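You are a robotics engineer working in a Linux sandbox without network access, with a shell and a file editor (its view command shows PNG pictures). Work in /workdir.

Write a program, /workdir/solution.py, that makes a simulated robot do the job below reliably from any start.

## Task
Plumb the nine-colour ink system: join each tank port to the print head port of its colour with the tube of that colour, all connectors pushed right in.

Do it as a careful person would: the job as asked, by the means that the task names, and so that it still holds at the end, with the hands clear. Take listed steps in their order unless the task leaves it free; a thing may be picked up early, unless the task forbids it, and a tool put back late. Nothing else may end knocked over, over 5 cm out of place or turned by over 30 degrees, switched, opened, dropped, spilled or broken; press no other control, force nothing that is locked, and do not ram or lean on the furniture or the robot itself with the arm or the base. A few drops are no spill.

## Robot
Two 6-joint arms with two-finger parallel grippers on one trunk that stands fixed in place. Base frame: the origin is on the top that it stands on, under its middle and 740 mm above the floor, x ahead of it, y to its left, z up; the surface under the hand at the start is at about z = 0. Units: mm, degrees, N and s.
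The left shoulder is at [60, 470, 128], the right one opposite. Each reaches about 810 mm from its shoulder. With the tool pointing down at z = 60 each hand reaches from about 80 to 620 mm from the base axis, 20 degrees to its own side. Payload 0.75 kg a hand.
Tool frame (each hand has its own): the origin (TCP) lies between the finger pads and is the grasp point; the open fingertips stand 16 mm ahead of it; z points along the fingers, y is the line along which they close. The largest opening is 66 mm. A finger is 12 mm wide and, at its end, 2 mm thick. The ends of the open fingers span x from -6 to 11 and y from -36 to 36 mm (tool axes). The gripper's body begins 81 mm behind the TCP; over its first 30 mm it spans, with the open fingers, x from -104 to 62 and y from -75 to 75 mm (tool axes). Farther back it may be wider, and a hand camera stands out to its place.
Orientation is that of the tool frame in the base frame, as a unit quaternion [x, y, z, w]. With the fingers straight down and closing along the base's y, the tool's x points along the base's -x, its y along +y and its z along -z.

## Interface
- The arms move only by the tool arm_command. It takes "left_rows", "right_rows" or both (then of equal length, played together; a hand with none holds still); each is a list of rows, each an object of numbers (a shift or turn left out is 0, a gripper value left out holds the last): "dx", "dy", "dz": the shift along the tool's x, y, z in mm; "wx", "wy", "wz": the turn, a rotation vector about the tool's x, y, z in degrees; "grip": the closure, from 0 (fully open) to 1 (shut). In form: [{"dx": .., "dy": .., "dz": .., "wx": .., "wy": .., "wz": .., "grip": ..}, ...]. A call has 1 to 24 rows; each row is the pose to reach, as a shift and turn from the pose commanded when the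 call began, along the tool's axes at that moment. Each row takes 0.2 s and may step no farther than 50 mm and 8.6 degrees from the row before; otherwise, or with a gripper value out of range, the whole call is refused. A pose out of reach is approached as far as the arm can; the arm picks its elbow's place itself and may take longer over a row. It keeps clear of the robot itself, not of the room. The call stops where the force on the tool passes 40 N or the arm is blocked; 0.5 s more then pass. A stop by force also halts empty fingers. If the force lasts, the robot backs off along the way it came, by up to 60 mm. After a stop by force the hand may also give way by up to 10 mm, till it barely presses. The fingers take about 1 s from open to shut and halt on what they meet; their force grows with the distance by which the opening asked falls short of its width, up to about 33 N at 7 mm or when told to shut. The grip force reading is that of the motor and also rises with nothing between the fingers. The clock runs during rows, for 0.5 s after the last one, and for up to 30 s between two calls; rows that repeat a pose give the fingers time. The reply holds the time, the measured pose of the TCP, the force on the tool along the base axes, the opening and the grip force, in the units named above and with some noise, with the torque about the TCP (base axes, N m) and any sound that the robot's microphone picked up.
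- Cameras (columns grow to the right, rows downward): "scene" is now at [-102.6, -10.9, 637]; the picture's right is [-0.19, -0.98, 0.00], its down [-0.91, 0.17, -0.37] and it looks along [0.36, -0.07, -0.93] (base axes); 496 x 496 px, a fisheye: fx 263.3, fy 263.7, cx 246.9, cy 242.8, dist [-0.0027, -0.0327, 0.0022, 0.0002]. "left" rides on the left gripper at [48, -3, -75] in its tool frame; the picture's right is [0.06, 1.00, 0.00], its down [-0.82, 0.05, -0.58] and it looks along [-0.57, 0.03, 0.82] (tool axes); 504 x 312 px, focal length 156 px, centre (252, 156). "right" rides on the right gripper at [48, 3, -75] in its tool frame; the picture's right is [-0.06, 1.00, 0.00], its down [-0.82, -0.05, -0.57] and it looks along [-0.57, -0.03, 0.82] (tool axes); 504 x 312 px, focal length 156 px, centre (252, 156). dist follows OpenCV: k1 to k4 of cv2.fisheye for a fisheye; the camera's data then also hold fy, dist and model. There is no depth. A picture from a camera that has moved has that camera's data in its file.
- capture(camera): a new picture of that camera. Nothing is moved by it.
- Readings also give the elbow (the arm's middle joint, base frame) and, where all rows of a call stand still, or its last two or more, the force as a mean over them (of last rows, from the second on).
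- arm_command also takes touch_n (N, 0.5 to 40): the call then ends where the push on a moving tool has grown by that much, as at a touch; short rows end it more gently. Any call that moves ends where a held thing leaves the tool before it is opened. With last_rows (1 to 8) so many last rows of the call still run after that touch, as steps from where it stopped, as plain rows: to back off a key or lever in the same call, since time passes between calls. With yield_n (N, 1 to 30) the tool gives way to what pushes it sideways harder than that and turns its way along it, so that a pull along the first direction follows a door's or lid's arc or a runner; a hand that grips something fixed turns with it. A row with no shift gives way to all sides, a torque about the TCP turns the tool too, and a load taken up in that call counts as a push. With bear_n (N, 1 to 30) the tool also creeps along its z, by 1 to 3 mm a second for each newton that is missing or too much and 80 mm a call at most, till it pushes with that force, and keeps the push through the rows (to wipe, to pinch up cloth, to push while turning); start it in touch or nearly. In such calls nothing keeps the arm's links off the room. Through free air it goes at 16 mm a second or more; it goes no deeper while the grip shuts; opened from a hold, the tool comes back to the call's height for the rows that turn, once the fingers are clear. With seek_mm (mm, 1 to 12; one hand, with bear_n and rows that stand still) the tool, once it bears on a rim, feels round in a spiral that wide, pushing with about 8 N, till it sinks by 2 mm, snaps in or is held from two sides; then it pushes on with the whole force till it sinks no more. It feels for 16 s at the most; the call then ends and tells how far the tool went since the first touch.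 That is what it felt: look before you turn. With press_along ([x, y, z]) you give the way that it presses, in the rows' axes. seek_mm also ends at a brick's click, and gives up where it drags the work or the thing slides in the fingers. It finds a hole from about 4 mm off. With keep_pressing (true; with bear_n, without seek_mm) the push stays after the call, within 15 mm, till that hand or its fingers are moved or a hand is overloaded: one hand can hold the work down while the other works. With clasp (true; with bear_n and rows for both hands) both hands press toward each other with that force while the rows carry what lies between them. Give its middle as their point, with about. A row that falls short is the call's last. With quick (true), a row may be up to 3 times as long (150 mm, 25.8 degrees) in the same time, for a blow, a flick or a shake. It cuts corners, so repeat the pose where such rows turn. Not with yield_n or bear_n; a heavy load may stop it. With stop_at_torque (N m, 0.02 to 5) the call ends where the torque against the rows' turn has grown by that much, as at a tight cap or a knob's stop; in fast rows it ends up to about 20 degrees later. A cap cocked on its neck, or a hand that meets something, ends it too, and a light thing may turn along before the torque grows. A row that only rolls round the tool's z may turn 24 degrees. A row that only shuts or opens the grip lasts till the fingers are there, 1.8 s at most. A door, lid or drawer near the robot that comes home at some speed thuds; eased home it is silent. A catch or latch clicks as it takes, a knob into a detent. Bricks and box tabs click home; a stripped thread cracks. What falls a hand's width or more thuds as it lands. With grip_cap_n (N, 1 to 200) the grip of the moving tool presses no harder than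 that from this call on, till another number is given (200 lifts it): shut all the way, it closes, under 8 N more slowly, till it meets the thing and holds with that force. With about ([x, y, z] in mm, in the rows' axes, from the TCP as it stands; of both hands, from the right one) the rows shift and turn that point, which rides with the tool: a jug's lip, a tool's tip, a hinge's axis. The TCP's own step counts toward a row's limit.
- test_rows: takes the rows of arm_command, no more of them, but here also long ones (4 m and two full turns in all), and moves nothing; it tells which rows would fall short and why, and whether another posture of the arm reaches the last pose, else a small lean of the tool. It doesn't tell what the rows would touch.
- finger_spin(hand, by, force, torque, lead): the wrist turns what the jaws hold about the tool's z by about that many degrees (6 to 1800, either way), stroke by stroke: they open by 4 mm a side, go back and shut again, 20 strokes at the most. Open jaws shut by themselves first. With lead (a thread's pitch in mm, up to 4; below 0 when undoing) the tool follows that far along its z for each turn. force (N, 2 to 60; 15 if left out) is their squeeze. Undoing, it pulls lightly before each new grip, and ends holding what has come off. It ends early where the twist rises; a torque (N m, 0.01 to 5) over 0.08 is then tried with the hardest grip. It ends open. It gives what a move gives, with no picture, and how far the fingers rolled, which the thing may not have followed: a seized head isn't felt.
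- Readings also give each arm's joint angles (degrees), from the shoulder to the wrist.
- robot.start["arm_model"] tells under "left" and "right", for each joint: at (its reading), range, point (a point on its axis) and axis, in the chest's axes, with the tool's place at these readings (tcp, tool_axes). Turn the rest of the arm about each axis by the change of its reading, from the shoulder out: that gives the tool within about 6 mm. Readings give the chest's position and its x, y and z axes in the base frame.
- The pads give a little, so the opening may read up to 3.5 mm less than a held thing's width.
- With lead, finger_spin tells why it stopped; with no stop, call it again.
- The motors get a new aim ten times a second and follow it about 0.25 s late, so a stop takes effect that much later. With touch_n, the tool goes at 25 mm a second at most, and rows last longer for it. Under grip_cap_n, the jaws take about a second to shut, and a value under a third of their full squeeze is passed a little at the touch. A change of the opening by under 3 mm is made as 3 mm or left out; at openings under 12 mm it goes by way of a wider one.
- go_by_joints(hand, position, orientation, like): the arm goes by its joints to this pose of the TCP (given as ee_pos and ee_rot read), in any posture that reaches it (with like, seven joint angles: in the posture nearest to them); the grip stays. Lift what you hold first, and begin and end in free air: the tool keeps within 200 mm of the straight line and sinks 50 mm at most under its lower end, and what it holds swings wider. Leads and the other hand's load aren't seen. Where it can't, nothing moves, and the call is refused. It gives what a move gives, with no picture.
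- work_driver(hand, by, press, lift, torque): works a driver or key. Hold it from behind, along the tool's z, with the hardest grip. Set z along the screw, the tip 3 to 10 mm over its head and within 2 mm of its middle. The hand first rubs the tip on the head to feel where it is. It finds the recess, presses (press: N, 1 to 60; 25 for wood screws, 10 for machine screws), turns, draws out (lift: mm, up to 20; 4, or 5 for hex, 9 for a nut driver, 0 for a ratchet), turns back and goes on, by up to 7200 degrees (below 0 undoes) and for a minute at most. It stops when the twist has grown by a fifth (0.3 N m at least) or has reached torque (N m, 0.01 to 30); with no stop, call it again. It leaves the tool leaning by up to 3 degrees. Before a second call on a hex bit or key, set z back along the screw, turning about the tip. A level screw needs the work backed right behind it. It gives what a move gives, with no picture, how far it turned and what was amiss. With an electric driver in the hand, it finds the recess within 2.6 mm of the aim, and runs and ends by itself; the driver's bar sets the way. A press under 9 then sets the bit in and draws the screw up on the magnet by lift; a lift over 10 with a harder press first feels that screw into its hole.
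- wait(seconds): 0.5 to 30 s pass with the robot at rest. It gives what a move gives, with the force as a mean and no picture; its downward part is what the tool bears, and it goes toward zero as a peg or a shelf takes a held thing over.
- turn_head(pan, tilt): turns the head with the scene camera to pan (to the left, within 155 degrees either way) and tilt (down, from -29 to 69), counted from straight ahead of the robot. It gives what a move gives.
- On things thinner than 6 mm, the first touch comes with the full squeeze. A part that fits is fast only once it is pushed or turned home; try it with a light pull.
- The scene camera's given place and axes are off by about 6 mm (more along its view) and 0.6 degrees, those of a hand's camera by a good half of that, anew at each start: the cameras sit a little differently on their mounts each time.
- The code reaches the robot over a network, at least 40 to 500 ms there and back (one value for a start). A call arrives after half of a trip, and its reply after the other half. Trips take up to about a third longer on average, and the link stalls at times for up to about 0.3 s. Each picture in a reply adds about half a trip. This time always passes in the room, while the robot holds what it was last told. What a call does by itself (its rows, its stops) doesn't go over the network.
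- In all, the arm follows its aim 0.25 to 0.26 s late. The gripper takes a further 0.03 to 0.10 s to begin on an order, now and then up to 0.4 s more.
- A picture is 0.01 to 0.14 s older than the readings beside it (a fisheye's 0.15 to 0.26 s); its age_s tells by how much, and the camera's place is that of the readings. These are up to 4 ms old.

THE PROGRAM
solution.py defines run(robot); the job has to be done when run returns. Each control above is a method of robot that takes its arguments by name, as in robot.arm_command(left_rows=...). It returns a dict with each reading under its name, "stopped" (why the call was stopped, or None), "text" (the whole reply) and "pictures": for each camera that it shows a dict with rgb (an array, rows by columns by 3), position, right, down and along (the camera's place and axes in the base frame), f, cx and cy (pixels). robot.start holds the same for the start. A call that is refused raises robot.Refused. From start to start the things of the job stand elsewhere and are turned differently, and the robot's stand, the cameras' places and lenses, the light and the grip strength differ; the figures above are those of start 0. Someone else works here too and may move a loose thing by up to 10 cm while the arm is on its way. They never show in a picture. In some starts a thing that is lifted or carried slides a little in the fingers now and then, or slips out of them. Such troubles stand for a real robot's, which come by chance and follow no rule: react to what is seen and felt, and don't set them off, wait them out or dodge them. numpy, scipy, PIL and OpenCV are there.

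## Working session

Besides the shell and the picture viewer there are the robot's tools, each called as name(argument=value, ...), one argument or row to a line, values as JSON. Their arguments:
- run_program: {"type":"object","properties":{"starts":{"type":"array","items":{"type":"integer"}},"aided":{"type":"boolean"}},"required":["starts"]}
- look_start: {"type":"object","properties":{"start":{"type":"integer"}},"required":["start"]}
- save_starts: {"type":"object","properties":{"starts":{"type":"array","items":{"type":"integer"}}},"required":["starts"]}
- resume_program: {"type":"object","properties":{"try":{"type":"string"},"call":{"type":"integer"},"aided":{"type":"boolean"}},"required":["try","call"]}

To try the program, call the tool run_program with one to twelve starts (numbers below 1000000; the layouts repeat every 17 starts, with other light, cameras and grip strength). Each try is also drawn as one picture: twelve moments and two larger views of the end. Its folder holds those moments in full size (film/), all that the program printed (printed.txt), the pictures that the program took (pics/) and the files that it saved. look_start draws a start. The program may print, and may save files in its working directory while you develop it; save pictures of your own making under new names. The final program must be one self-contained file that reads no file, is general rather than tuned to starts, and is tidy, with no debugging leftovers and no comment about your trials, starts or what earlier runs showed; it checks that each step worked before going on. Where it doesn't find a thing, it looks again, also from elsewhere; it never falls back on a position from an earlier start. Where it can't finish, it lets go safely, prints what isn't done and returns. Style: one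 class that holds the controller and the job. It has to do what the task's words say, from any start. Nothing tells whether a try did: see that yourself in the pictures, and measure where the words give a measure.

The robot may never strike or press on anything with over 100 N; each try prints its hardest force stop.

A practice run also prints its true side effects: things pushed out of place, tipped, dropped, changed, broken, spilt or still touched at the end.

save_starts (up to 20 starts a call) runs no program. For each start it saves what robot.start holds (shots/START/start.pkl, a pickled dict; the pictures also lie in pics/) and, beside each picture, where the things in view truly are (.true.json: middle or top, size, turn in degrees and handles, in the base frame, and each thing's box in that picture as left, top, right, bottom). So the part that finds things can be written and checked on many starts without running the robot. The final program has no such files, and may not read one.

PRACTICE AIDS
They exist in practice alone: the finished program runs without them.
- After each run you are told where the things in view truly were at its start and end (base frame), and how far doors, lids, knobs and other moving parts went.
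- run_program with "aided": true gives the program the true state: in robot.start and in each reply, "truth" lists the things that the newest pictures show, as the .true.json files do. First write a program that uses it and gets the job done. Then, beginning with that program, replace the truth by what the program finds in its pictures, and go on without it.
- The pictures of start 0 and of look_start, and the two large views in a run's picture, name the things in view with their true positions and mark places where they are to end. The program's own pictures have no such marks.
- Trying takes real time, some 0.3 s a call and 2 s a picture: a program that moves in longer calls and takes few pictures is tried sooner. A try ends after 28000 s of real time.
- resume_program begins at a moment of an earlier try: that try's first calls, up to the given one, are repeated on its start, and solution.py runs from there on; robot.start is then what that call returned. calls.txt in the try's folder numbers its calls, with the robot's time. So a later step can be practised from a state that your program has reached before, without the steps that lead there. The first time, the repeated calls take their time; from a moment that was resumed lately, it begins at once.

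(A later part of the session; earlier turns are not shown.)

```bash
cd /workdir/dev && cat dbg.py full.py s.py t36.py t37.py hv.py fv.py; ls; ls /workdir /workdir/tries 2>/dev/null | head -80; df -h /workdir | tail -1
```

```text
import pickle, time, traceback, copy
np.set_printoptions(precision=1, suppress=True, linewidth=220)
def say(*a): print(*a, file=open('notes.txt', 'a'))
class Spy:
    def __init__(s, robot):
        s.r = robot; s.start = robot.start; s.Refused = robot.Refused; s.n = 0; s.last = robot.start; s.truth = robot.start.get('truth')
    def __getattr__(s, name):
        def f(**kw):
            t = time.time(); r = getattr(s.r, name)(**kw); s.n += 1
            if 'clock' in r: s.last = r
            if r.get('truth'): s.truth = r['truth']
            o = {k: (len(v) if 'rows' in k else v) for k, v in kw.items()}
            extra = ' | '.join(l for l in r['text'].split('\n') if not l.startswith(('clock', 'left_', 'right_', 'stops so far', 'chest', 'head pan', 'truth', 'left joints', 'right joints'))) if name != 'capture' else ''
            say('#%d' % s.n, name, o, 't', r.get('clock'), 'real %.1f' % (time.time()-t), extra[:400])
            if extra and name == 'arm_command' and extra != 'heard: snap': say('>', s.n, 'TEXT', extra[:300])
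            return r
        return f
class Dev(InkPlumber):
    def __init__(s, robot, path=None):
        s.kept = []; s.stage = ''; s.ink = None
        if path: s.robot = Spy(robot); s.restore('/workdir/runs/'+path)
        else: super().__init__(Spy(robot))
    def command(s, arm, aims, grip=None, **kw):
        q0 = arm.q; r = super().command(arm, aims, grip, **kw)
        rec = dict(n=s.robot.n, arm=arm.name, q0=q0, q=arm.q, aim=s.solve(arm, aims[-1], arm.q, s.chain)[0], rows=len(aims), t=r['clock'], stopped=r['stopped'], w=arm.width, stage=s.stage,
                   W=np.r_[r[arm.name+'_wrist_force'], r[arm.name+'_torque']], known=arm.anchored)
        pickle.dump(rec, open('rec.pkl', 'ab')); return r
    def note(s, *a): say('>', s.robot.n, *a)
    def move(s, arm, *poses, **kw):
        r = super().move(arm, *poses, **kw)
        p, R = s.tool(arm)
        say('   ', arm.name, 'at', p, 'err', p-poses[-1][0], np.degrees(turn_of(R@poses[-1][1].T)), 'F', arm.force, 'w', arm.width, 'way', arm.way.astype(int), 'trim', arm.trim)
        return r
    def look(s, arm=None):
        v = super().look(arm)
        import sys
        a = arm and copy.deepcopy(SimpleNamespace(**{k: x for k, x in vars(arm).items() if k not in ('sightings', 'overview')}))
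        s.kept.append(dict(vars(v), arm=a, image=cv2.imencode('.png', v.image.astype(np.uint8))[1], n=s.robot.n, tool=arm and s.tool(arm), truth=s.robot.truth, by=sys._getframe(1).f_code.co_name, ink=s.ink, stage=s.stage))
        return v
    def sight_panel(s, view, label, *a, **k):
        ok = super().sight_panel(view, label, *a, **k)
        if ok: f = view.arm.sightings[label]; say('    sight', f.support, f.change, view.arm.errors)
        else: s.note('sight failed')
        return ok
    def find_connector(s, view, ink, around, radius, *a, **k):
        c = super().find_connector(view, ink, around, radius, *a, **k)
        s.kept[-1].setdefault('found', []).append((ink, copy.deepcopy(c), around, radius))
        if s.stage: s.note('found', radius, c and '%.2f %d %d %d' % (c.score, *c.place[:2], c.yaw))
        return c
    def plan_grasp(s, *a, **k):
        o = super().plan_grasp(*a, **k)
        if s.stage and (o is None or o[:2] != [0, 0]): s.note('grasp', o)
        return o
    def measure_held(s, view, *a, **k):
        r = super().measure_held(view, *a, **k); h = view.arm.held
        s.kept[-1]['held'] = copy.deepcopy(h); s.kept[-1]['pose'] = view.pose
        s.note('held', h.change, np.round(100*np.array(h.evidence)).astype(int)); return r
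    def measure_port(s, view, ink):
        r = super().measure_port(view, ink); s.kept[-1]['port'] = (r, s.port(view.arm, ink)[1]); s.note('hole', s.hole[0], '%.2f' % s.hole[1]); return r
    def trace_tube(s, view, *a):
        r = super().trace_tube(view, *a); s.kept[-1]['path'] = r; return r
    def connect(s, arm, ink, *a, **k):
        s.dump(); s.ink = ink; s.stage = 'c'; s.note('=====', arm.name, NAMES[ink], 't', s.robot.last['clock'])
        r = super().connect(arm, ink, *a, **k); s.save(); s.stage = ''; return r
    def state(s): return {k: v for k, v in vars(s).items() if k not in ('robot', 'kept', 'overview')}
    def dump(s, name=None):
        keep = [a.overview for a in s.arms]
        for a in s.arms: a.overview = None
        pickle.dump((s.state(), s.robot.n), open('state%s.pkl' % (s.robot.n if name is None else name), 'wb'))
        for a, o in zip(s.arms, keep): a.overview = o
    def restore(s, path):
        st, n = pickle.load(open(path, 'rb')); vars(s).update(st); s.robot.n = n
        for a in s.arms:
            vars(a).setdefault('serves', a.name)
        vars(s).setdefault('pops', []); vars(s).setdefault('troubles', {})
    def save(s): pickle.dump(s.kept, open('views.pkl', 'wb'))
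    def finish(s): s.save(); s.dump('')
def guarded(d, f):
    try: f(d)
    except Exception: traceback.print_exc(); say(traceback.format_exc())
    d.finish()
def run(robot): guarded(Dev(robot), Dev.do_job)
import sys,re,glob
# s.py glob [all] : one line per connection
allc=len(sys.argv)>2 and sys.argv[2]=='all'
for r in sorted(glob.glob('/workdir/runs/'+sys.argv[1]),key=lambda r:(r.split('_start')[0],int(r.split('start')[1]))):
    L=[l.strip()[2:] for l in open(r+'/notes.txt') if l.startswith('> ')]
    C=[];cur=None
    for l in L:
        n,l=l.split(' ',1); l=re.sub(r'\s+',' ',l).replace('[ ','[').replace(' ]',']')
        if l.startswith('====='): w=l.split(); cur=dict(name=w[1][0].upper()+' '+w[2],n=n,ev=[],bad=False,ok=False,taps=0); C.append(cur); continue
        if cur is None:
            if not l.startswith('TEXT stops'): print('   pre',n,l[:100])
            continue
        ev=cur['ev']; w=l.split()
        if l.startswith('found'):
            if w[1]=='30': ev.append('@%s(%s)'%(n,' '.join(w[2:])))
            elif w[2]=='None' or float(w[2])<.6: ev.append('look(%s)'%' '.join(w[2:]))
        elif l.startswith('grasp'):
            g='g'+l[6:].replace(', 22]',']').replace(' ','').replace('.0','')
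            if ev and ev[-1].startswith('@'): ev.append(g)
        elif l.startswith('closed'): ev.append('t%s'%w[w.index('table')+1]+('/'+w[3] if len(w)>5 and ev[-1].startswith(('g','d')) else '')+('' if 11.3<float(w[-2])<12.8 else ' w'+w[-2]))
        elif l.startswith('held'):
            v=re.findall(r'-?[\d.]+',l); ev.append('h(%s %s %s)'%(v[0],v[2],v[3]))
        elif l.startswith('hole'):
            if float(w[-1])<.25: ev.append('nohole')
        elif l.startswith('tap'): cur['taps']+=1; ev.append('tap'+re.findall(r'-?[\d.]+',l)[0])
        elif l.startswith('push'):
            v=re.findall(r'-?[\d.]+',l)
            if l.endswith('True'): ev.append('SNAP%s:%s'%(v[0],v[1])); cur['ok']=True; cur['snap']=(float(v[0]),float(v[1]))
            elif v[0] in('11','27','32'): ev.append('p%s:%s'%(v[0],v[1]))
        elif l.startswith('SETBACK'): ev.append('!%s %s!'%(n,l[8:])); cur['bad']=True
        elif l.startswith('TEXT'):
            t=re.sub(r'stops so far: \d+, the hardest at \d+ N ?\|? ?','',l[5:]).replace('heard: snap','').strip(' |')
            if t: ev.append('<%s %s>'%(n,t[:70])); cur['bad']=True
        elif l.startswith('plugged'): cur['ok']=True; cur.setdefault('snap',(0,0))
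        elif l.startswith(('before','lean','plan')): pass
        elif l.startswith('steps'):
            v=[float(x) for x in re.findall(r'-?[\d.]+',l)]
            if v[1] or v[0]>1: ev.append('st(%.1f %d)'%(v[0],v[1]))
        elif l.startswith('down'): cur['downs']=cur.get('downs',0)+1; ev.append('d%s:%s'%(w[1],w[2])) if float(w[2])>4.5 or w[1]!='0' else 0
        elif l.startswith(('feel ','sight failed')): pass
        elif l.startswith('felt'): ev.append('felt'+w[1]); cur['bad']=True
        else: ev.append('%s:%s'%(n,l[:80])); cur['bad']=True
    good=[c for c in C if c['ok'] and not c['bad'] and c['taps']==1]
    done={c['name'] for c in C if c['ok']}
    print('##',r.split('/')[-1],'done',len(done),'clean',len(good),'snap depth',' '.join('%s%.1f'%(c['name'][0],c['snap'][1]) for c in good) if allc else '')
    for c in C:
        if c not in good or (len(sys.argv)>2 and sys.argv[2]=='full'): print(c['n'],c['name'],' '.join(c['ev']))
from vw import *
from multiprocessing import Pool
G=pickle.load(open('dull.pkl','rb'))
hand={23:1,24:1,33:1,60:1,86:1,56:1,71:1,2:1,14:1,27:1,28:1,62:1,125:1,160:1,157:1,256:1,225:1,72:(254,-189,-10),117:(395,319,75),120:(413,301,67),121:(413,301,67)}
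P={}
def one(i):
    g=G[i]; S=[c for v,c,a,r in g['views'] if c and r>30]
    if not S: return []
    b=max(S); t=b[1:]
    if b[0]<1.05:
        if i not in hand: return []
        if hand[i]!=1: t=hand[i]
    if g['run']=='025_start29' and g['views'][0][0]['n']>600: return []
    if g['run'] not in P: P[g['run']]=plumber('/workdir/runs/'+g['run'])
    d=P[g['run']]; d.random=np.random.default_rng(0); arm=d.left if g['side']=='left' else d.right
    for a in d.arms: a.plugged=g['plugged'][a.name]
    out=[]
    for v,c,around,rad in g['views'][:8]:
        v=SimpleNamespace(**v); v.arm=arm; v.image=cv2.imdecode(v.image,1).astype(np.float32); d.classify(v)
        T=lying(*t); T.score=b[0]
        f=d.find_connector(v,g['ink'],around,rad,*([T.yaw] if rad==30 else []))
        ok=bool(f and np.linalg.norm(f.place-T.place)<10 and abs(wrapped(f.yaw-T.yaw))<30)
        p=project(v,T.place+np.outer([-30,0,20],T.ahead)).astype(int)
        vis=(np.abs(T.place[:2]-around[:2])<rad).all() and (p>3).all() and (p<[500,308]).all() and d.clear_of_fingers(v)[p[:,1],p[:,0]].all()
        e=(f.place-T.place)@yawed(T.yaw) if f else np.zeros(3)
        out.append((i,v.n,g['ink'],rad==30,vis,ok,f.score if f else -1,np.linalg.norm(T.place-v.pose[0]),e[0],e[1],f.place[0] if f else 0,f.place[1] if f else 0,f.yaw if f else 0))
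    return out
if __name__=='__main__':
    with Pool(2) as p: R=np.array(sum(p.map(one,range(len(G)),8),[]),float)
    pickle.dump(R,open('eval.pkl','wb'))
    for ink in (0,1):
        for hov in (0,1):
            X=R[(R[:,2]==ink)&(R[:,3]==hov)]; V=X[(X[:,4]>0)&(X[:,7]<340)]; F=X[X[:,5]==0]
            s=np.where(V[:,5]>0,V[:,6],0)
            print(NAMES[ink],'hover' if hov else 'down',len(V),'true pct',np.round(np.percentile(s,[2,5,10,25,50]),2).tolist(),'false>.55',(F[:,6]>.55).sum(),'>.7',(F[:,6]>.7).sum(),'>.82',(F[:,6]>.82).sum(),'of',len(X),'along',np.percentile(V[V[:,5]>0,8],[10,50,90]))
            print('   low ',' '.join('%s%s:%d=%.2f'%(G[int(r[0])]['run'][2],G[int(r[0])]['run'][9:].rjust(3,'_'),r[1],r[6]*r[5]) for r in V[np.argsort(s)][:12] if r[6]*r[5]<.85))
            print('   false',' '.join('%s%s:%d=%.2f(%d,%d,%d)'%(G[int(r[0])]['run'][2],G[int(r[0])]['run'][9:].rjust(3,'_'),r[1],r[6],*r[10:13]) for r in F[np.argsort(-F[:,6])][:10] if r[6]>.55))
from vw import *
from t36 import G,hand
ims=[];L=[]
for a in sys.argv[1:]:
    r,n=a.split(':'); n=int(n); ink=1
    if r[0]=='k': ink=0; r=r[1:]
    name='02%s_start%s'%(r[0],r[1:].strip('_'))
    for i,g in enumerate(G):
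        if g['run']!=name or g['ink']!=ink: continue
        for v,c,around,rad in g['views']:
            if v['n']!=n: continue
            b=max(c for v_,c,a_,r_ in g['views'] if c and r_>30); t=b[1:] if hand.get(i,1)==1 else hand[i]
            d=plumber('/workdir/runs/'+name); arm=d.left if g['side']=='left' else d.right
            for x in d.arms: x.plugged=g['plugged'][x.name]
            v=SimpleNamespace(**v); v.arm=arm; v.image=cv2.imdecode(v.image,1).astype(np.float32); d.classify(v); T=lying(*t)
            f=d.find_connector(v,ink,around,rad,*([T.yaw] if rad==30 else [])); tr=d.find_connector(v,ink,T.place,10,T.yaw)
            for c in ([f] if f and np.linalg.norm(f.place-T.place)<25 else [f,tr or T]):
                if c is None: continue
                S=2.5; X,Y=np.meshgrid(np.arange(45,-55,-1/S),np.arange(32,-32,-1/S),indexing='ij')
                px=project(v,c.place+np.dstack([X,Y,0*X])@yawed(c.yaw).T)
                im=sample(v.image,px); im=bgr(255*(im/np.percentile(im,99.5)).clip(0,1)**.8); m=bgr(255*sample(v.inks[...,[-1,ink,ink]].copy(),px))
                for k in (im,m): cv2.rectangle(k,(int(25.5*S),int(38*S)),(int(38.5*S),int(63*S)),(255,0,255),1)
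                ims.append(np.hstack([im,m])); L.append('%s %s %.2f'%(a,'best' if c is f else 'TRUE',c.score))
                print(L[-1],np.round(c.place[:2]).tolist(),round(c.yaw),np.round(getattr(c,'why',0),2).tolist())
sheet(ims,'/workdir/pics/a.png',5,1,L)
from vw import *
# hv.py glob a b cols scale : zoomed fingertips with the held model drawn
ims=[];L=[]
a,b=int(sys.argv[2]),int(sys.argv[3]); S=float(sys.argv[5]); only=sys.argv[6] if len(sys.argv)>6 else ''
for run in rundirs(sys.argv[1]):
  d=plumber(run)
  for v in views(run,a,b):
    if not(v.arm and a<=v.n<=b and v.by!='look_down' and v.stage): continue
    if only=='m' and not hasattr(v,'held'): continue
    x0,x1,y0,y1=217,287,108,200
    im=v.image[y0:y1,x0:x1]; im=255*(im/np.percentile(im,99.8)).clip(0,1)**.7
    im=cv2.resize(bgr(im),None,fx=S,fy=S,interpolation=cv2.INTER_CUBIC)
    def dot(P,c):
        for p in project(v,P): cv2.circle(im,tuple(np.rint(((p-[x0,y0]+.5)*S-.5)*4).astype(int)),4,c,-1,cv2.LINE_AA,2)
    an=np.linspace(0,2*np.pi,12,endpoint=False); c=np.c_[0*an,np.cos(an),np.sin(an)]
    if hasattr(v,'held'):
        p,R=d.true_chain(v.arm,v.q)[:2]
        dot(p+d.held_points(v.held,np.r_[c*6.7-[15,0,0],[[12.3,0,4.3]]])@R.T,(0,0,255)); dot(p+d.held_points(v.held,[[18,0,0]])@R.T,(255,0,255))
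    if hasattr(v,'port'): dot(v.port[0]+(c*3.5)@v.port[1].T,(0,255,255))
    ims.append(im[::-1,::-1].copy()); L.append('%s:%d'%(run.split('start')[1],v.n))
sheet(ims,'/workdir/pics/a.png',int(sys.argv[4]),1,L)
from vw import *
# fv.py cols scale run:n run:n-m ... : views with detections drawn
ims=[];L=[];cache={}
for a in sys.argv[3:]:
    r,n=a.split(':'); n=[int(x) for x in n.split('-')]; run=rundirs(r)[0]
    if run not in cache: cache[run]=pickle.load(open(run+'/views.pkl','rb'))
    for v in cache[run]:
        if not n[0]<=v['n']<=n[-1]: continue
        v=SimpleNamespace(**v); v.image=cv2.imdecode(v.image,1).astype(np.float32); S=float(sys.argv[2])
        im=cv2.resize(bgr(v.image),None,fx=S,fy=S,interpolation=cv2.INTER_CUBIC)
        for ink,c,around,rad in getattr(v,'found',[]):
            if c:
                P=project(v,c.place+np.array([[-22,-11,0],[10,-11,0],[22,0,0],[10,11,0],[-22,11,0]])@yawed(c.yaw).T)
                cv2.polylines(im,[np.rint((P+.5)*S).astype(np.int32)],True,(255,0,255),1)
        im=im[::-1,::-1].copy() if v.arm else im[:int(312*S)]
        if v.arm: im=im[int(40*S):]
        ims.append(im); L.append('%s:%d %s'%(run.split('start')[1],v.n,NAMES[v.ink] if v.ink is not None else ''))
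sheet(ims,'/workdir/pics/a.png',int(sys.argv[1]),1,L)
base.py
build.py
cal0.py
cal1.pkl
cal1.py
cam.py
core.py
cv.py
dbg.py
dull.pkl
e1.py
e10.py
e2.py
e3.py
e4.py
e5.py
e6.py
e7.py
e8.py
e9.py
ed.py
eval.pkl
fit1.pkl
fit1.py
fit2.py
full.py
fv.py
g.sh
hard.pkl
hv.py
jid.py
kin.py
lib.py
n.sh
ov.py
s.py
sheet.py
slim.py
src
src_019
src_023
src_025
sv.py
t1.py
t10.py
t11.py
t12.py
t13.py
t14.py
t15.py
t16.py
t17.py
t18.py
t19.py
t2.py
t20.py
t21.py
t22.py
t23.py
t24.py
t25.py
t26.py
t27.py
t28.py
t29.py
t3.py
t30.py
t31.py
t32.py
t33.py
t34.py
t35.py
t36.py
t37.py
t4.py
t5.py
t6.py
t7.py
t8.py
t9.py
vw.py
/workdir:
dev
pics
runs
shots
solution.py
start0
/dev/vda        252G  4.7G   77G   6% /
```

```bash
cd /workdir/dev && ls ../runs | tr '\n' ' '; grep -h "commanded pose" ../runs/025_*/notes.txt | cut -c1-420 | head -8; cat t32.py; python3 s.py '025_start29' | cut -c1-900
```

```text
002_start0 003_start0 004_start0 005_start0 006_start0 006_start10 006_start12 006_start14 006_start2 006_start4 006_start7 006_start8 007_start0 007_start1 008_start0 008_start1 008_start3 009_start0 010_start0 011_start0 012_start0 013_start0 014_start0 015_start0 016_start0 016_start1 016_start3 017_start0 017_start1 017_start3 018_start0 019_start0 019_start1 019_start3 020_start0 020_start1 020_start2 020_start3 020_start4 020_start7 021_start0 022_start0 022_start1 022_start2 022_start4 022_start5 022_start6 023_start0 023_start11 023_start13 023_start15 023_start5 023_start6 023_start7 023_start9 024_start0 024_start15 024_start7 024_start9 025_start18 025_start19 025_start20 025_start21 025_start22 025_start23 025_start25 025_start27 025_start29 025_start30 025_start31 025_start33 #366 arm_command {'right_rows': 4} t 566.4 real 2.6 stopped in row 2 (right hand): the force on the tool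 passed its limit at 40 N (the readings are from after the stop); the commanded pose is now the measured one
> 366 TEXT stopped in row 2 (right hand): the force on the tool passed its limit at 40 N (the readings are from after the stop); the commanded pose is now the measured one
#423 arm_command {'right_rows': 4} t 642.9 real 1.8 stopped in row 3 (right hand): the force on the tool passed its limit at 40 N (the readings are from after the stop); the commanded pose is now the measured one
> 423 TEXT stopped in row 3 (right hand): the force on the tool passed its limit at 40 N (the readings are from after the stop); the commanded pose is now the measured one
#531 arm_command {'right_rows': 3} t 794.5 real 4.2 stopped in row 3 (right hand): the force on the tool passed its limit at 40 N (the readings are from after the stop); the commanded pose is now the measured one
> 531 TEXT stopped in row 3 (right hand): the force on the tool passed its limit at 40 N (the readings are from after the stop); the commanded pose is now the measured one
#72 arm_command {'left_rows': 18} t 115.9 real 11.8 stopped in row 15 (left hand): the held thing left the tool; the commanded pose is now the measured one
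> 72 TEXT stopped in row 15 (left hand): the held thing left the tool; the commanded pose is now the measured one
from vw import *
np.set_printoptions(precision=2)
R=recs(rundirs('025_start29')[0])
for r in R:
    if 1286<=r.n<=1297: print(r.n,r.rows,'dq',np.degrees(r.q-r.q0),'aim-q',np.degrees(r.aim-r.q),r.W[:3])
print()
for run in rundirs('02[345]_*'):
    R=recs(run); out=[]
    d=plumber(run)
    for a in d.arms:
        X=[r for r in R if r.arm==a.name and not r.stopped and r.known and r.rows>2]
        dq=np.degrees([r.q-r.q0 for r in X]); e=np.degrees([r.aim-r.q for r in X])
        f=[(np.median(e[dq[:,j]>.4,j])-np.median(e[dq[:,j]<-.4,j]))/2 for j in range(6)]
        m=[(np.median(e[dq[:,j]>.4,j])+np.median(e[dq[:,j]<-.4,j]))/2 for j in range(6)]
        out+= [np.array(f),np.array(m)]
    print(run.split('/')[-1].ljust(12),*out)
   pre 22 row [(4.38, '123456780'), (4.85, '012345678'), (4.56, '801234567')]
   pre 47 row [(4.51, '032648571'), (4.98, '103264857'), (4.57, '710326485')]
   pre 57 plan 2.44 0.13
## 025_start29 done 13 clean 10 snap depth 
57 L teal @63(1.40 441 418 88) g[0,-12] st(1.6 0) d0:9.5 d8:6.5 t6.5/7.6 w11.0 <72 stopped in row 15 (left hand): the held thing left the tool; the comma> !72 it slipped out of the fingers! @82(1.41 442 414 78) g[0,-12] st(1.0 -8) d-8:1.6 t1.6/1.6 h(1.1 -0. -1.2) tap1.4 p11:6.2 SNAP19:11.4
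105 R teal @111(1.45 446 -156 -89) g[0,18] t1.2/1.3 w12.8 h(0.2 0.1 -0.) nohole tap-1.1 p11:2.7 h(1.1 0.3 0.5) felt-10.0 !138 its connector sits badly in the fingers! @147(1.37 357 -173 -83) t3.5 h(1.2 0.3 -0.5) nohole tap2.6 p11:8.5 h(-0.8 0.1 -0.4) nohole felt10.3 !184 its connector sits badly in the fingers! @193(1.39 344 -135 -105) t0.8 h(6.3 1.1 0.7) nohole felt9.9 !219 its connector sits badly in the fingers! 226:reseat teal 0.0
229 R teal @235(1.29 357 -188 -70) t1.0 h(-1.8 4.2 0.8) nohole felt6.3 !260 its connector sits badly in the fingers! @269(1.24 360 -146 -69) st(1.0 -8) d-8:0.9 t0.9/1.0 h(-0.6 4.1 1.2) nohole felt5.6 !294 its connector sits badly in the fingers! @303(1.26 381 -188 -79) st(1.4 0) t3.3 h(-1. 0.4 0.3) nohole tap1.7 p11:10.9 h(-0.3 0.3 1.) nohole felt10.6 !339 its connector sits badly in the fingers! 346:reseat teal 0.0
349 R black @355(1.31 383 -266 -82) t0.9 h(1.1 0.1 -0.1) tap1.1 p11:4.5 h(-8. 8.4 1.1) felt-1.0 h(-7.5 7.8 2.7) !391 its connector sits badly in the fingers! @400(1.35 376 -322 -47) t1.0 h(4. 0.3 -0.5) nohole tap2.9 p11:13.4 h(-0.1 0.4 1.4) nohole felt8.5 !436 its connector sits badly in the fingers! @445(1.19 365 -299 -70) t0.8 h(-0.8 3.5 0.9) nohole felt6.6 !470 its connector sits badly in the fingers! 477:reseat black 0.0
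535 R grey @541(0.80 395 -205 -88) t1.0 h(-2.5 0.3 1.3) tap0.4 p11:0.5 h(-2.5 0.3 1.4) felt-11.8 !564 its connector sits badly in the fingers! @573(1.51 358 -226 -59) t1.0 h(-1.6 -0. 0.) tap0.6 p11:0.8 h(-1.9 0.1 0.4) felt0.5 h(-1.8 0.1 0.3) tap0.3 p11:0.4 h(-1.9 0.3 1.4) tap0.3 p11:0.5 h(-1.7 0.3 2.) tap0.6 p11:0.9 !635 its pin does not go into the port! @644(0.63 315 -243 -78) t0.8 w12.8 h(-1.1 0.2 0.9) tap0.9 p11:0.9 h(-1.4 0.3 1.2) felt0.6 h(-1.2 0.2 1.) tap0.3 p11:0.4 h(-1.2 0.2 1.) tap0.5 p11:0.5 h(-1.3 0.3 1.4) tap0.4 p11:0.5 !706 its pin does not go into the port! 713:reseat grey 0.0
716 R grey @722(0.32 265 -230 110) 726:shift 50 [264.6 -222. -47.5] [0, 0] -0.4 [320. -260.] 728:tube [264.3 -222.3 -41.5] 0.84 t1.2 w3.2 @740(0.43 310 -263 -83) 744:shift 42 [302.1 -222.9 -60.3] [0, 0] -0.4 [320. -260.] 746:tube [301.2 -223.3 -45.3] 0.79 t1.2 w3.2 @758(0.74 305 -261 91) @761(0.75 305 -267 -86) 765:shift 42 [302. -230.4 -66.1] [0, 0] -0.4 [320. -260.] 767:tube [299.7 -231.4 -51.1] 0.74 t0.8 w3.2 @779(0.33 307 -270 -88) !779 the hand cannot get at its connector! @787(0.31 307 -269 -88) 791:shift 42 [302.6 -228.5 -66.4] [0, 0] -0.4 [280. -300.] 793:tube [301.2 -229.1 -51.4] 0.78 t1.2 w3.2 @805(0.79 260 -297 82) @808(0.66 259 -303 -95) 812:shift 50 [257.6 -257.7 -65.1] [0, 0] -0.3 [280. -300.] 814:tube [256.2 -258.3 -56.1] 0.46 t1.1 w3.2 @826(0.75 256 -298 75) @829(0.63 255 -305 -100) 833:shift 42 [260.4 -267.9 -79.3] [0, 0] -0.3 [280. -300.] 835:tube [257.9 -268.3 -64.3] 0
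950 R black @956(0.55 310 -336 -98) 960:shift 66 [299.3 -259.9 -65.5] [0, 0] -0.0 [360. -300.] 962:tube [295.2 -261.7 -50.5] 0.59 t1.0 w13.6 !967 the fingers missed its tube! look(-0.18 490 -113 10) @979(0.52 309 -340 -94) 983:shift 66 [294.4 -264.4 -68.2] [0, 0] -0.3 [340. -280.] 985:tube [291.2 -265.7 -53.2] 0.67 t1.0 w12.8 !990 the fingers missed its tube! @998(0.58 303 -337 -92) 1002:shift 66 [287.9 -268.2 -55.] [0, 0] 0.0 [340. -300.] 1004:tube [288.7 -267.6 -49.] 0.72 t1.0 w12.8 !1009 the fingers missed its tube! 1015:reseat black 0.0
1046 R blue @1053(1.19 149 -98 -95) g[0,-6] t0.9/0.8 h(-0.8 0.2 0.6) tap1.5 p11:4.4 h(-1.2 0.3 4.8) felt0.5 h(-0.6 0.4 5.4) tap1. p11:1.1 h(-0.6 0.4 5.) tap1. p11:1.3 h(-0.7 0.4 5.3) tap1.1 p11:0.9 !1119 its pin does not go into the port! @1128(1.41 273 -183 -66) t1.1 h(1.4 -0. -0.9) nohole tap0.9 p11:1.1 h(1.4 -0. -1.1) felt0.9 h(1.5 -0.1 -1.) tap0.4 p11:0.5 h(1.6 -0.1 -1.4) tap0.6 p11:0.7 h(1.5 -0. -1.2) tap0.2 p11:0.6 !1190 its pin does not go into the port! @1199(1.39 321 -252 -45) t1.2 h(-0.7 -0.1 -1.6) tap0.3 p11:0.4 h(-0.8 -0.1 -1.3) felt0.4 h(-0.6 -0.2 -1.7) tap0.5 p11:0.2 h(-0.7 -0.2 -1.4) tap0.1 p11:0.3 h(-0.8 -0.2 -1.4) tap-0.1 p11:0.4 !1261 its pin does not go into the port! 1268:reseat blue 0.0
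1271 R blue @1277(1.27 360 -253 -60) st(1.0 -8) d-8:0.8 t0.8/1.9 h(-0.5 0. -0.1) tap0.4 p11:0.3 h(-0.5 0.1 -0.1) felt0.3 h(-0.5 0.1 -0.1) tap0.1 p11:0.3 h(-0.3 0. -0.4) tap0.1 p11:0.4 h(-0.5 0.1 -0.1) tap0.2 p11:0.2 !1340 its pin does not go into the port! @1349(1.38 327 -280 -46) t0.8 h(-3.3 -0.2 -1.1) tap0. p11:0.1 h(-3.2 -0.2 -1.3) felt0.2 h(-3.3 -0.2 -1.1) tap1.2 p11:1.2 h(-4.5 0.1 0.1) tap-0.1 p11:0.2 h(-4.4 0. 0.1) tap0.3 p11:0. !1411 its pin does not go into the port! @1420(1.24 361 -272 -62) st(1.0 -8) d-8:1.0 t1.0/1.4 h(-1.7 -0. -0.1) tap0.3 p11:0.3 h(-1.6 -0. -0.2) felt0.2 h(-1.8 -0. -0.1) tap0. p11:0.2 h(-1.7 -0. -0.2) tap0.2 p11:0.5 h(-1.5 -0. -0.4) tap0.3 p11:0.4 !1483 its pin does not go into the port! 1490:reseat blue 0.0
1581 R yellow @1587(1.00 155 -210 -103) g[0,-6] st(1.0 -8) d-8:0.7 t0.7/0.7 h(-3.5 0.1 0.4) tap1.7 p11:1.6 h(-3.6 0.1 0.4) felt1.4 h(-3.2 0. -0.1) tap0.7 p11:0.9 h(-3.3 0. -0.1) tap0.6 p11:0.8 h(-3.3 0.1 0.1) tap0.5 p11:0.7 !1651 its pin does not go into the port! @1660(1.45 320 -268 -79) st(1.0 -8) d-8:1.0 t1.0/1.2 h(-5.2 -0.1 -1.) felt0.7 h(-5. -0.2 -1.1) tap0.6 p11:0.7 h(-5. -0.1 -1.4) felt0.6 h(-4.9 -0.2 -1.5) tap0.3 p11:0.4 h(-4.9 -0.2 -1.5) tap0.4 p11:0.6 h(-5. -0.2 -1.4) tap0.2 <1735 heard: pop> p11:0.4 !1737 its pin does not go into the port! 1745:reseat red 0.0
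1748 R red @1754(1.35 476 -152 -3) d0:12.4 d-8:12.7 t12.7/11.1 w0.0 !1761 its connector is not in the fingers! @1769(1.35 472 -156 -8) t0.7 h(-0.2 0.1 -0.9) tap3.6 p11:11.5 h(-3.5 4.1 1.2) felt8.6 !1805 its connector sits badly in the fingers! @1814(1.32 404 -229 -66) t0.9 h(-1.9 0. -8.7) nohole felt11.8 !1839 its connector sits badly in the fingers! 1846:reseat red 0.0
1849 R yellow @1855(1.36 358 -248 -70) st(1.0 -8) d-8:0.8 t0.8/1.2 h(-3. -0. -0.3) tap0.7 p11:0.7 h(-3.5 -0.1 -1.2) felt0.3 h(-3.4 -0.1 -1.4) tap0.2 p11:0.4 h(-3.4 -0.2 -1.3) tap0.2 p11:0.4 h(-3.4 -0.1 -1.3) tap0.3 p11:0.3 !1918 its pin does not go into the port! @1927(1.06 321 -290 -80) st(1.6 -8) d-8:1.1 t1.1/1.2 h(-2. -0.1 -1.7) tap0.9 p11:0.9 h(-2.2 -0.1 -1.5) felt0.9 h(-1.9 -0.2 -1.8) tap0.4 p11:0.6 h(-2. -0.2 -2.) tap0.3 p11:0.5 h(-1.9 -0.2 -2.1) tap0.2 p11:0.5 !1990 its pin does not go into the port! @1999(1.20 360 -276 -69) st(1.0 -8) d-8:0.8 t0.8/1.3 h(-6.7 -0.1 -0.5) felt0.4 h(-6.5 -0.1 -0.7) !2024 its connector sits badly in the fingers! 2031:reseat yellow 0.0
2061 L grey 2065:covered 2069:shift 154 [379.6 50.8 91.9] [180, 0] 3.0 [300. 260.] 2071:tube [365.6 50.4 88.9] 0.21 !2071 its tube is not where it was! look(0.51 434 201 22) look(0.35 509 548 4) look(0.36 379 549 5) look(0.37 93 373 -146) 2085:covered 2089:shift 154 [379.4 50.2 91.1] [180, 0] 3.1 [300. 240.] 2091:tube [365.4 49.9 91.1] 0.21 !2091 its tube is not where it was! 2097:covered 2101:shift 154 [379.3 49.9 91.6] [180, 0] 3.0 [300. 260.] 2103:tube [365.3 49.5 76.6] 0.22 !2103 its tube is not where it was! 2109:reseat grey 0.0
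2112 R orange @2118(1.33 175 -203 -107) g[0,-6] st(1.0 -8) d-8:0.6 t0.6/0.3 h(-5.3 0.3 1.1) felt1.1 h(-4.9 0.2 0.4) tap0.8 p11:0.8 h(-5. 0.2 0.6) felt0.7 h(-4.8 0.2 0.1) !2167 its connector sits badly in the fingers! @2176(1.05 320 -272 -69) t0.9 h(-6.7 -0. -0.4) nohole felt0.5 h(-6.7 -0. -0.5) !2200 its connector sits badly in the fingers! @2209(1.19 364 -304 -57) st(1.0 -8) d-8:0.7 t0.7/1.3 h(-6.6 -0.1 -0.8) felt0.4 h(-6.5 -0.1 -0.9) !2234 its connector sits badly in the fingers! <2235 stopped in row 17 (right hand): the force on the tool passed its limit> 2243:reseat orange 0.0
2246 R orange 2250:covered 2254:shift 58 [273.2 -252.6 -78.4] [0, 0] 0.3 [340. -300.] 2256:tube [272.2 -252.8 -78.4] 0.71 t0.9 w3.2 @2268(1.27 342 -313 -61) st(1.8 -8) d-8:0.7 t0.7/0.9 w12.8 h(2.4 1.2 2.8) tap1.8 p11:4.2 h(-1. 4.3 1.2) felt1.0 h(2.8 0.8 3.3) tap1.6 p11:3.8 h(3.1 0.4 4.) tap2.8 p11:4. h(3.1 0.4 4.5) tap1.2 p11:3.9 p27:11.2 !2334 its pin does not go into the port! @2343(1.35 341 -314 -58) st(1.5 8) d8:0.7 t0.7/1.2 h(3.9 0. -2.9) tap0.1 p11:0.9 h(4. -0. -3.1) felt1.0 h(4.2 0. -3.5) tap1.9 p11:5.8 SNAP19:11.4
2424 R green 2428:covered 2434:shift 50 [334.9 -18.1 -113.8] [180, 0] 2.9 [260. -80.] 2436:tube [334.5 -17.9 -113.8] 0.53 t0.7 w5.2 <2442 heard: pop> @2448(1.33 229 -100 -100) t0.8 h(2.6 0.5 5.3) nohole felt1.5 h(3.3 0.4 3.5) tap1.6 p11:5.9 SNAP19:12.1 2489:reseat green 11.9 p11:6.9 2500:reseat pink 12.5 p11:6.8 2511:reseat orange 11.9 p11:8. 2522:reseat green 12.5 p11:8.1 2533:reseat orange 0.0
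2536 L orange look(None) look(None) look(None) look(0.55 402 174 54) look(0.46 380 144 75) look(None) look(None) look(None) look(None) 2560:covered look(0.51 402 175 55) look(None) look(None) look(None) look(0.55 402 173 53) look(0.46 380 141 74) look(None) look(None) look(None) look(None) 2584:shift 42 [379.7 140.4 65.3] [0, 0] 2.4 [300. 220.] 2586:tube [379.2 140.6 65.3] 0.73 d0:4.7 t4.7/7.3 w3.2 <2592 heard: pop> @2598(1.30 274 231 99) t1.9 h(4.6 0.3 -0.1) tap1.5 p11:7.8 SNAP19:11.5 2624:reseat orange 12.2 p11:7.2 2635:reseat green 12.2 p11:7.9 2646:reseat yellow 0.0
2649 L yellow @2655(1.27 419 183 -45) g[0,12] t1.0/1.1 h(0.3 -0.1 -5.5) felt3.4 h(0.7 -0. -8.9) tap0.3 p11:1.3 h(0.8 -0.1 -2.9) felt1.1 h(1.2 -0. -4.2) tap1.2 SNAP11:10.8
2714 L grey look(0.43 420 138 65) look(0.56 525 579 -96) look(0.34 209 550 -79) look(0.37 253 548 -113) look(0.42 453 208 -10) look(-0.09 367 159 -54) look(0.30 150 431 -98) look(0.37 494 609 63) look(0.37 427 228 171) look(0.35 346 193 -99) look(-0.14 369 125 16) @2744(None) look(0.54 526 582 -97) look(0.35 384 548 5) look(0.40 92 373 -147) look(-0.04 426 141 58) look(-0.06 367 151 93) look(0.31 149 429 53) look(0.42 492 610 62) look(0.26 345 163 -86) look(0.42 349 203 86) look(-0.30 368 145 94) @2772(None) look(0.44 526 590 -96) look(0.34 207 551 -82) look(0.35 252 548 3) look(0.49 453 208 -11) look(0.06 352 211 83) look(0.30 85 374 -159) look(0.43 495 610 61) look(0.25 344 163 -86) look(0.02 345 110 -73) @2800(None) look(0.53 528 580 -97) look(0.35 383 549 6) look(0.39 92 373 -147) look(0.42 458 205 -2) look(0.03 348 211 91) look(0.30 148 428 52) look(0.35 347 552 -78) look(-0.08 343 
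3131 L black look(0.29 346 156 -95) look(0.32 488 301 -8) look(0.40 383 544 5) look(0.36 247 544 3) look(0.24 347 153 -90) look(0.18 139 408 44) look(0.37 439 547 3) look(0.28 443 545 0) look(0.25 222 546 2) @3157(0.89 344 213 98) st(1.9 0) t3.4 h(-2.1 0.1 -11.7) felt6.3 !3182 its connector sits badly in the fingers! look(0.14 471 226 137) look(0.55 492 298 -13) look(0.35 382 544 4) @3198(1.37 136 214 176) g[8,0] t2.6/2.6 h(0.1 0.4 12.) felt1.9 h(1.2 0.7 8.) nohole tap1.4 p11:5.2 h(-2.9 0.4 1.9) nohole felt-6.7 !3243 its connector sits badly in the fingers! look(0.48 473 180 -159) look(0.31 346 543 -179) look(0.35 380 544 4) look(0.36 248 545 4) look(0.40 488 146 0) look(0.03 233 181 5) @3265(0.89 194 179 178) g[0,-6] t2.3/2.2 !3271 a pose is out of reach!
3275 L black !3275 a pose is out of reach! !3277 a pose is out of reach! !3279 a pose is out of reach!
3283 R yellow look(None) look(None) look(None) look(None) look(None) look(-0.55 367 -13 -65) look(None) look(None) look(None) look(None) 3307:covered !3331 the hand cannot get at its connector! 3337:covered !3361 the hand cannot get at its connector! 3367:covered !3391 the hand cannot get at its connector! 3397:reseat yellow 0.0
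3400 R blue 3404:covered 3412:shift 50 [408.9 -66.1 -78.7] [0, 0] -0.4 [260. -80.] 3414:tube [408.9 -66.1 -75.7] 0.78 t0.7 w2.9 @3427(1.29 200 -79 -140) g[24,-24] t1.0/1.4 w12.8 h(1.5 -0.1 -3.2) nohole tap0.2 p11:5.4 SNAP19:10.5
3450 R teal look(0.36 300 -32 97) look(None) @3464(1.32 379 -145 -32) st(1.0 8) d8:0.6 t0.6/1.0 h(-2. -0.1 -5.6) nohole felt1.2 h(0.6 0.1 0.2) nohole tap1.2 p11:16.7 h(-0.7 0.3 3.7) nohole felt7.3 !3513 its connector sits badly in the fingers! 3524:covered look(None) 3540:shift 42 [339.5 -145.2 -74.9] [0, 0] 2.2 [260. -140.] 3542:tube [338. -145.6 -71.9] 0.62 t0.9 w4.9 <3548 heard: pop> @3554(1.27 232 -154 -103) t0.8 w9.6 !3559 its connector is not in the fingers! 3566:reseat green 12.2 p11:6.9 3577:reseat blue 12.2 p11:7.6 3588:reseat pink 12.2 p11:7.4 3599:reseat orange 0.0
3634 R black look(0.16 329 -152 -4) look(0.31 491 -145 7) 3642:covered look(0.44 246 -63 -157) look(-0.03 378 -73 124) look(0.52 250 -41 15) look(-0.28 359 -37 58) @3659(0.94 253 -66 153) st(1.0 8) d8:9.7 d14:9.0 t9.0/7.9 w0.0 !3667 its connector is not in the fingers! 3674:covered look(0.45 244 -65 -160) look(0.12 491 -145 7) look(0.52 253 -63 27) look(0.21 251 -62 30) look(0.16 344 98 93) 3688:shift 90 [300.6 -0.9 -109.4] [180, 0] 1.3 [280. -260.] 3690:tube [300.6 -0.9 -124.4] 0.93 t4.4 w3.5 @3703(1.25 253 -95 -161) g[-24,0] st(1.0 -8) d-8:5.3 d-14:0.9 t0.9/0.9 h(8.9 0.3 0.7) nohole felt4.3 h(7.7 0.3 -0.2) tap-1.3 p11:2.5 h(11.4 0.3 2.9) nohole felt9.7 !3760 its connector sits badly in the fingers! @3769(0.18 255 -315 -145) look(0.10 490 -144 0) 3777:shift 42 [286.5 -265.9 -79.6] [0, 0] -0.3 [320. -280.] 3779:tube [284.1 -266.3 -67.6] 0.64 t0.8 w2.6 @3791(1.15 326 -293 -84) t0.9 h(-0.1
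3826 R grey 3830:covered 3834:shift 74 [231.7 -181.9 57.8] [0, 0] 0.3 [360. -220.] 3836:tube [232.1 -182.2 69.8] 0.31 t0.7 w2.9 @3849(0.28 329 -216 114) 3853:shift 74 [286.3 -175.8 -11.1] [0, 0] 0.3 [360. -240.] 3855:tube [286.2 -176.3 -5.1] 0.28 !3855 its tube is not where it was! @3863(0.28 313 -198 124) 3867:shift 74 [285.8 -175.9 -11.] [0, 0] 0.2 [340. -280.] 3869:tube [285.9 -175.4 -5.] 0.21 !3869 its tube is not where it was! @3877(-0.25 314 -190 119) 3881:shift 82 [278. -174.8 -5.9] [0, 0] 0.3 [320. -280.] 3883:tube [277.8 -176.3 9.1] 0.43 t0.9 w2.3 @3895(0.68 330 -240 116) @3898(0.67 334 -247 -63) 3902:shift 50 [309. -211.6 -29.] [0, 0] -0.1 [340. -280.] 3904:tube [308. -213.4 -17.] 0.26 !3904 its tube is not where it was! 3910:reseat grey 0.0
3943 R teal @3949(1.32 313 -176 -78) t0.8 h(-2.3 5.8 1.1) nohole felt6.6 !3974 its connector sits badly in the fingers! @3983(1.33 243 -162 -91) t0.8 w12.8 h(8.8 0.2 -1.1) felt10.7 !4008 its connector sits badly in the fingers! @4017(1.33 294 -176 -76) t1.0 h(1.9 0.5 7.2) nohole felt7.4 !4042 its connector sits badly in the fingers! 4049:reseat teal 0.0
4052 R yellow 4056:covered @4065(1.30 398 99 -26) g[0,24] t1.0/1.0 w12.8 h(-0.7 -0.1 -1.3) tap0.9 p11:2.2 h(0. 0.4 1.3) felt0.8 h(-0. 0.2 0.3) tap0.4 p11:0.6 h(-0.3 0.4 2.5) tap0.9 p11:3.7 p27:5.3 h(-1.5 0.2 1.2) tap0.3 p11:0.2 !4132 its pin does not go into the port! @4141(1.38 319 -212 -75) t0.8 w12.8 h(0.3 0.2 0.7) tap0.5 p11:0.9 h(0.4 0.2 0.6) felt0.8 h(0.6 0.2 0.2) tap0.8 p11:0.7 h(0.1 0.1 -0.) tap1.5 p11:3.1 h(-0.1 0.3 5.3) nohole tap-0. p11:0.2 !4203 its pin does not go into the port! 4210:covered 4214:shift 42 [273.1 -184.5 -87.3] [0, 0] -0.4 [320. -200.] 4216:tube [271.1 -184.6 -93.3] 0.80 t1.0 w2.3 @4228(1.40 323 -203 -62) t0.9 w12.8 h(2.9 0.4 0.3) tap1. p11:5. SNAP23:11.5
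4251 R black @4257(0.98 371 -316 -117) t0.9 h(-0.2 0.3 1.3) tap0.3 p11:0.7 h(-0.1 0.3 1.3) felt0.6 h(-0. 0.3 1.1) tap0.8 p11:1.6 h(-0. 0.3 1.2) tap1.2 p11:2.1 h(-0.1 0.4 1.5) tap0.2 p11:0.5 !4319 its pin does not go into the port! @4328(0.33 339 -303 -56) 4334:shift 42 [331.3 -272.9 -58.7] [0, 0] -0.1 [300. -300.] 4336:tube [329.6 -273.9 -64.7] 0.62 t1.0 w0.3 !4341 the fingers missed its tube! @4349(0.16 320 -275 118) 4355:shift 42 [332.9 -277.5 -65.8] [0, 0] -0.0 [300. -300.] 4357:tube [330.1 -278.7 -68.8] 0.68 t0.7 w0.3 !4362 the fingers missed its tube! 4368:reseat black 0.0
4371 R grey look(0.34 331 -248 -43) 4379:covered look(0.58 332 -249 -41) look(0.31 330 -250 -32) 4387:shift 50 [291.8 -222.6 -5.5] [0, 0] -0.1 [300. -280.] 4389:tube [291.8 -223.6 6.5] 0.16 !4389 its tube is not where it was! look(0.57 331 -248 -41) look(0.29 331 -250 -30) @4401(1.29 331 -248 -41) t0.8 w12.8 h(-9.6 10.1 1.8) felt-6.9 !4417 its connector sits badly in the fingers! @4426(0.63 301 -337 -68) t1.0 w12.8 h(-4.2 -0. 0.1) tap0.4 p11:0.7 h(-4.3 -0. 0.1) felt0.6 h(-4.2 -0.1 -0.1) tap0.4 p11:0.5 h(-4.2 -0. -0.) tap0.2 p11:0.5 h(-4.6 0. 0.2) tap-0.3 p11:-0.2 !4488 its pin does not go into the port! 4495:reseat grey 0.0
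4498 L grey !4498 a pose is out of reach! !4500 a pose is out of reach! !4502 a pose is out of reach!
4506 L grey !4506 a pose is out of reach! !4508 a pose is out of reach! !4510 a pose is out of reach!
4514 L black !4514 a pose is out of reach! !4516 a pose is out of reach! !4518 a pose is out of reach!
4522 L black !4522 a pose is out of reach! !4524 a pose is out of reach! !4526 a pose is out of reach!
```

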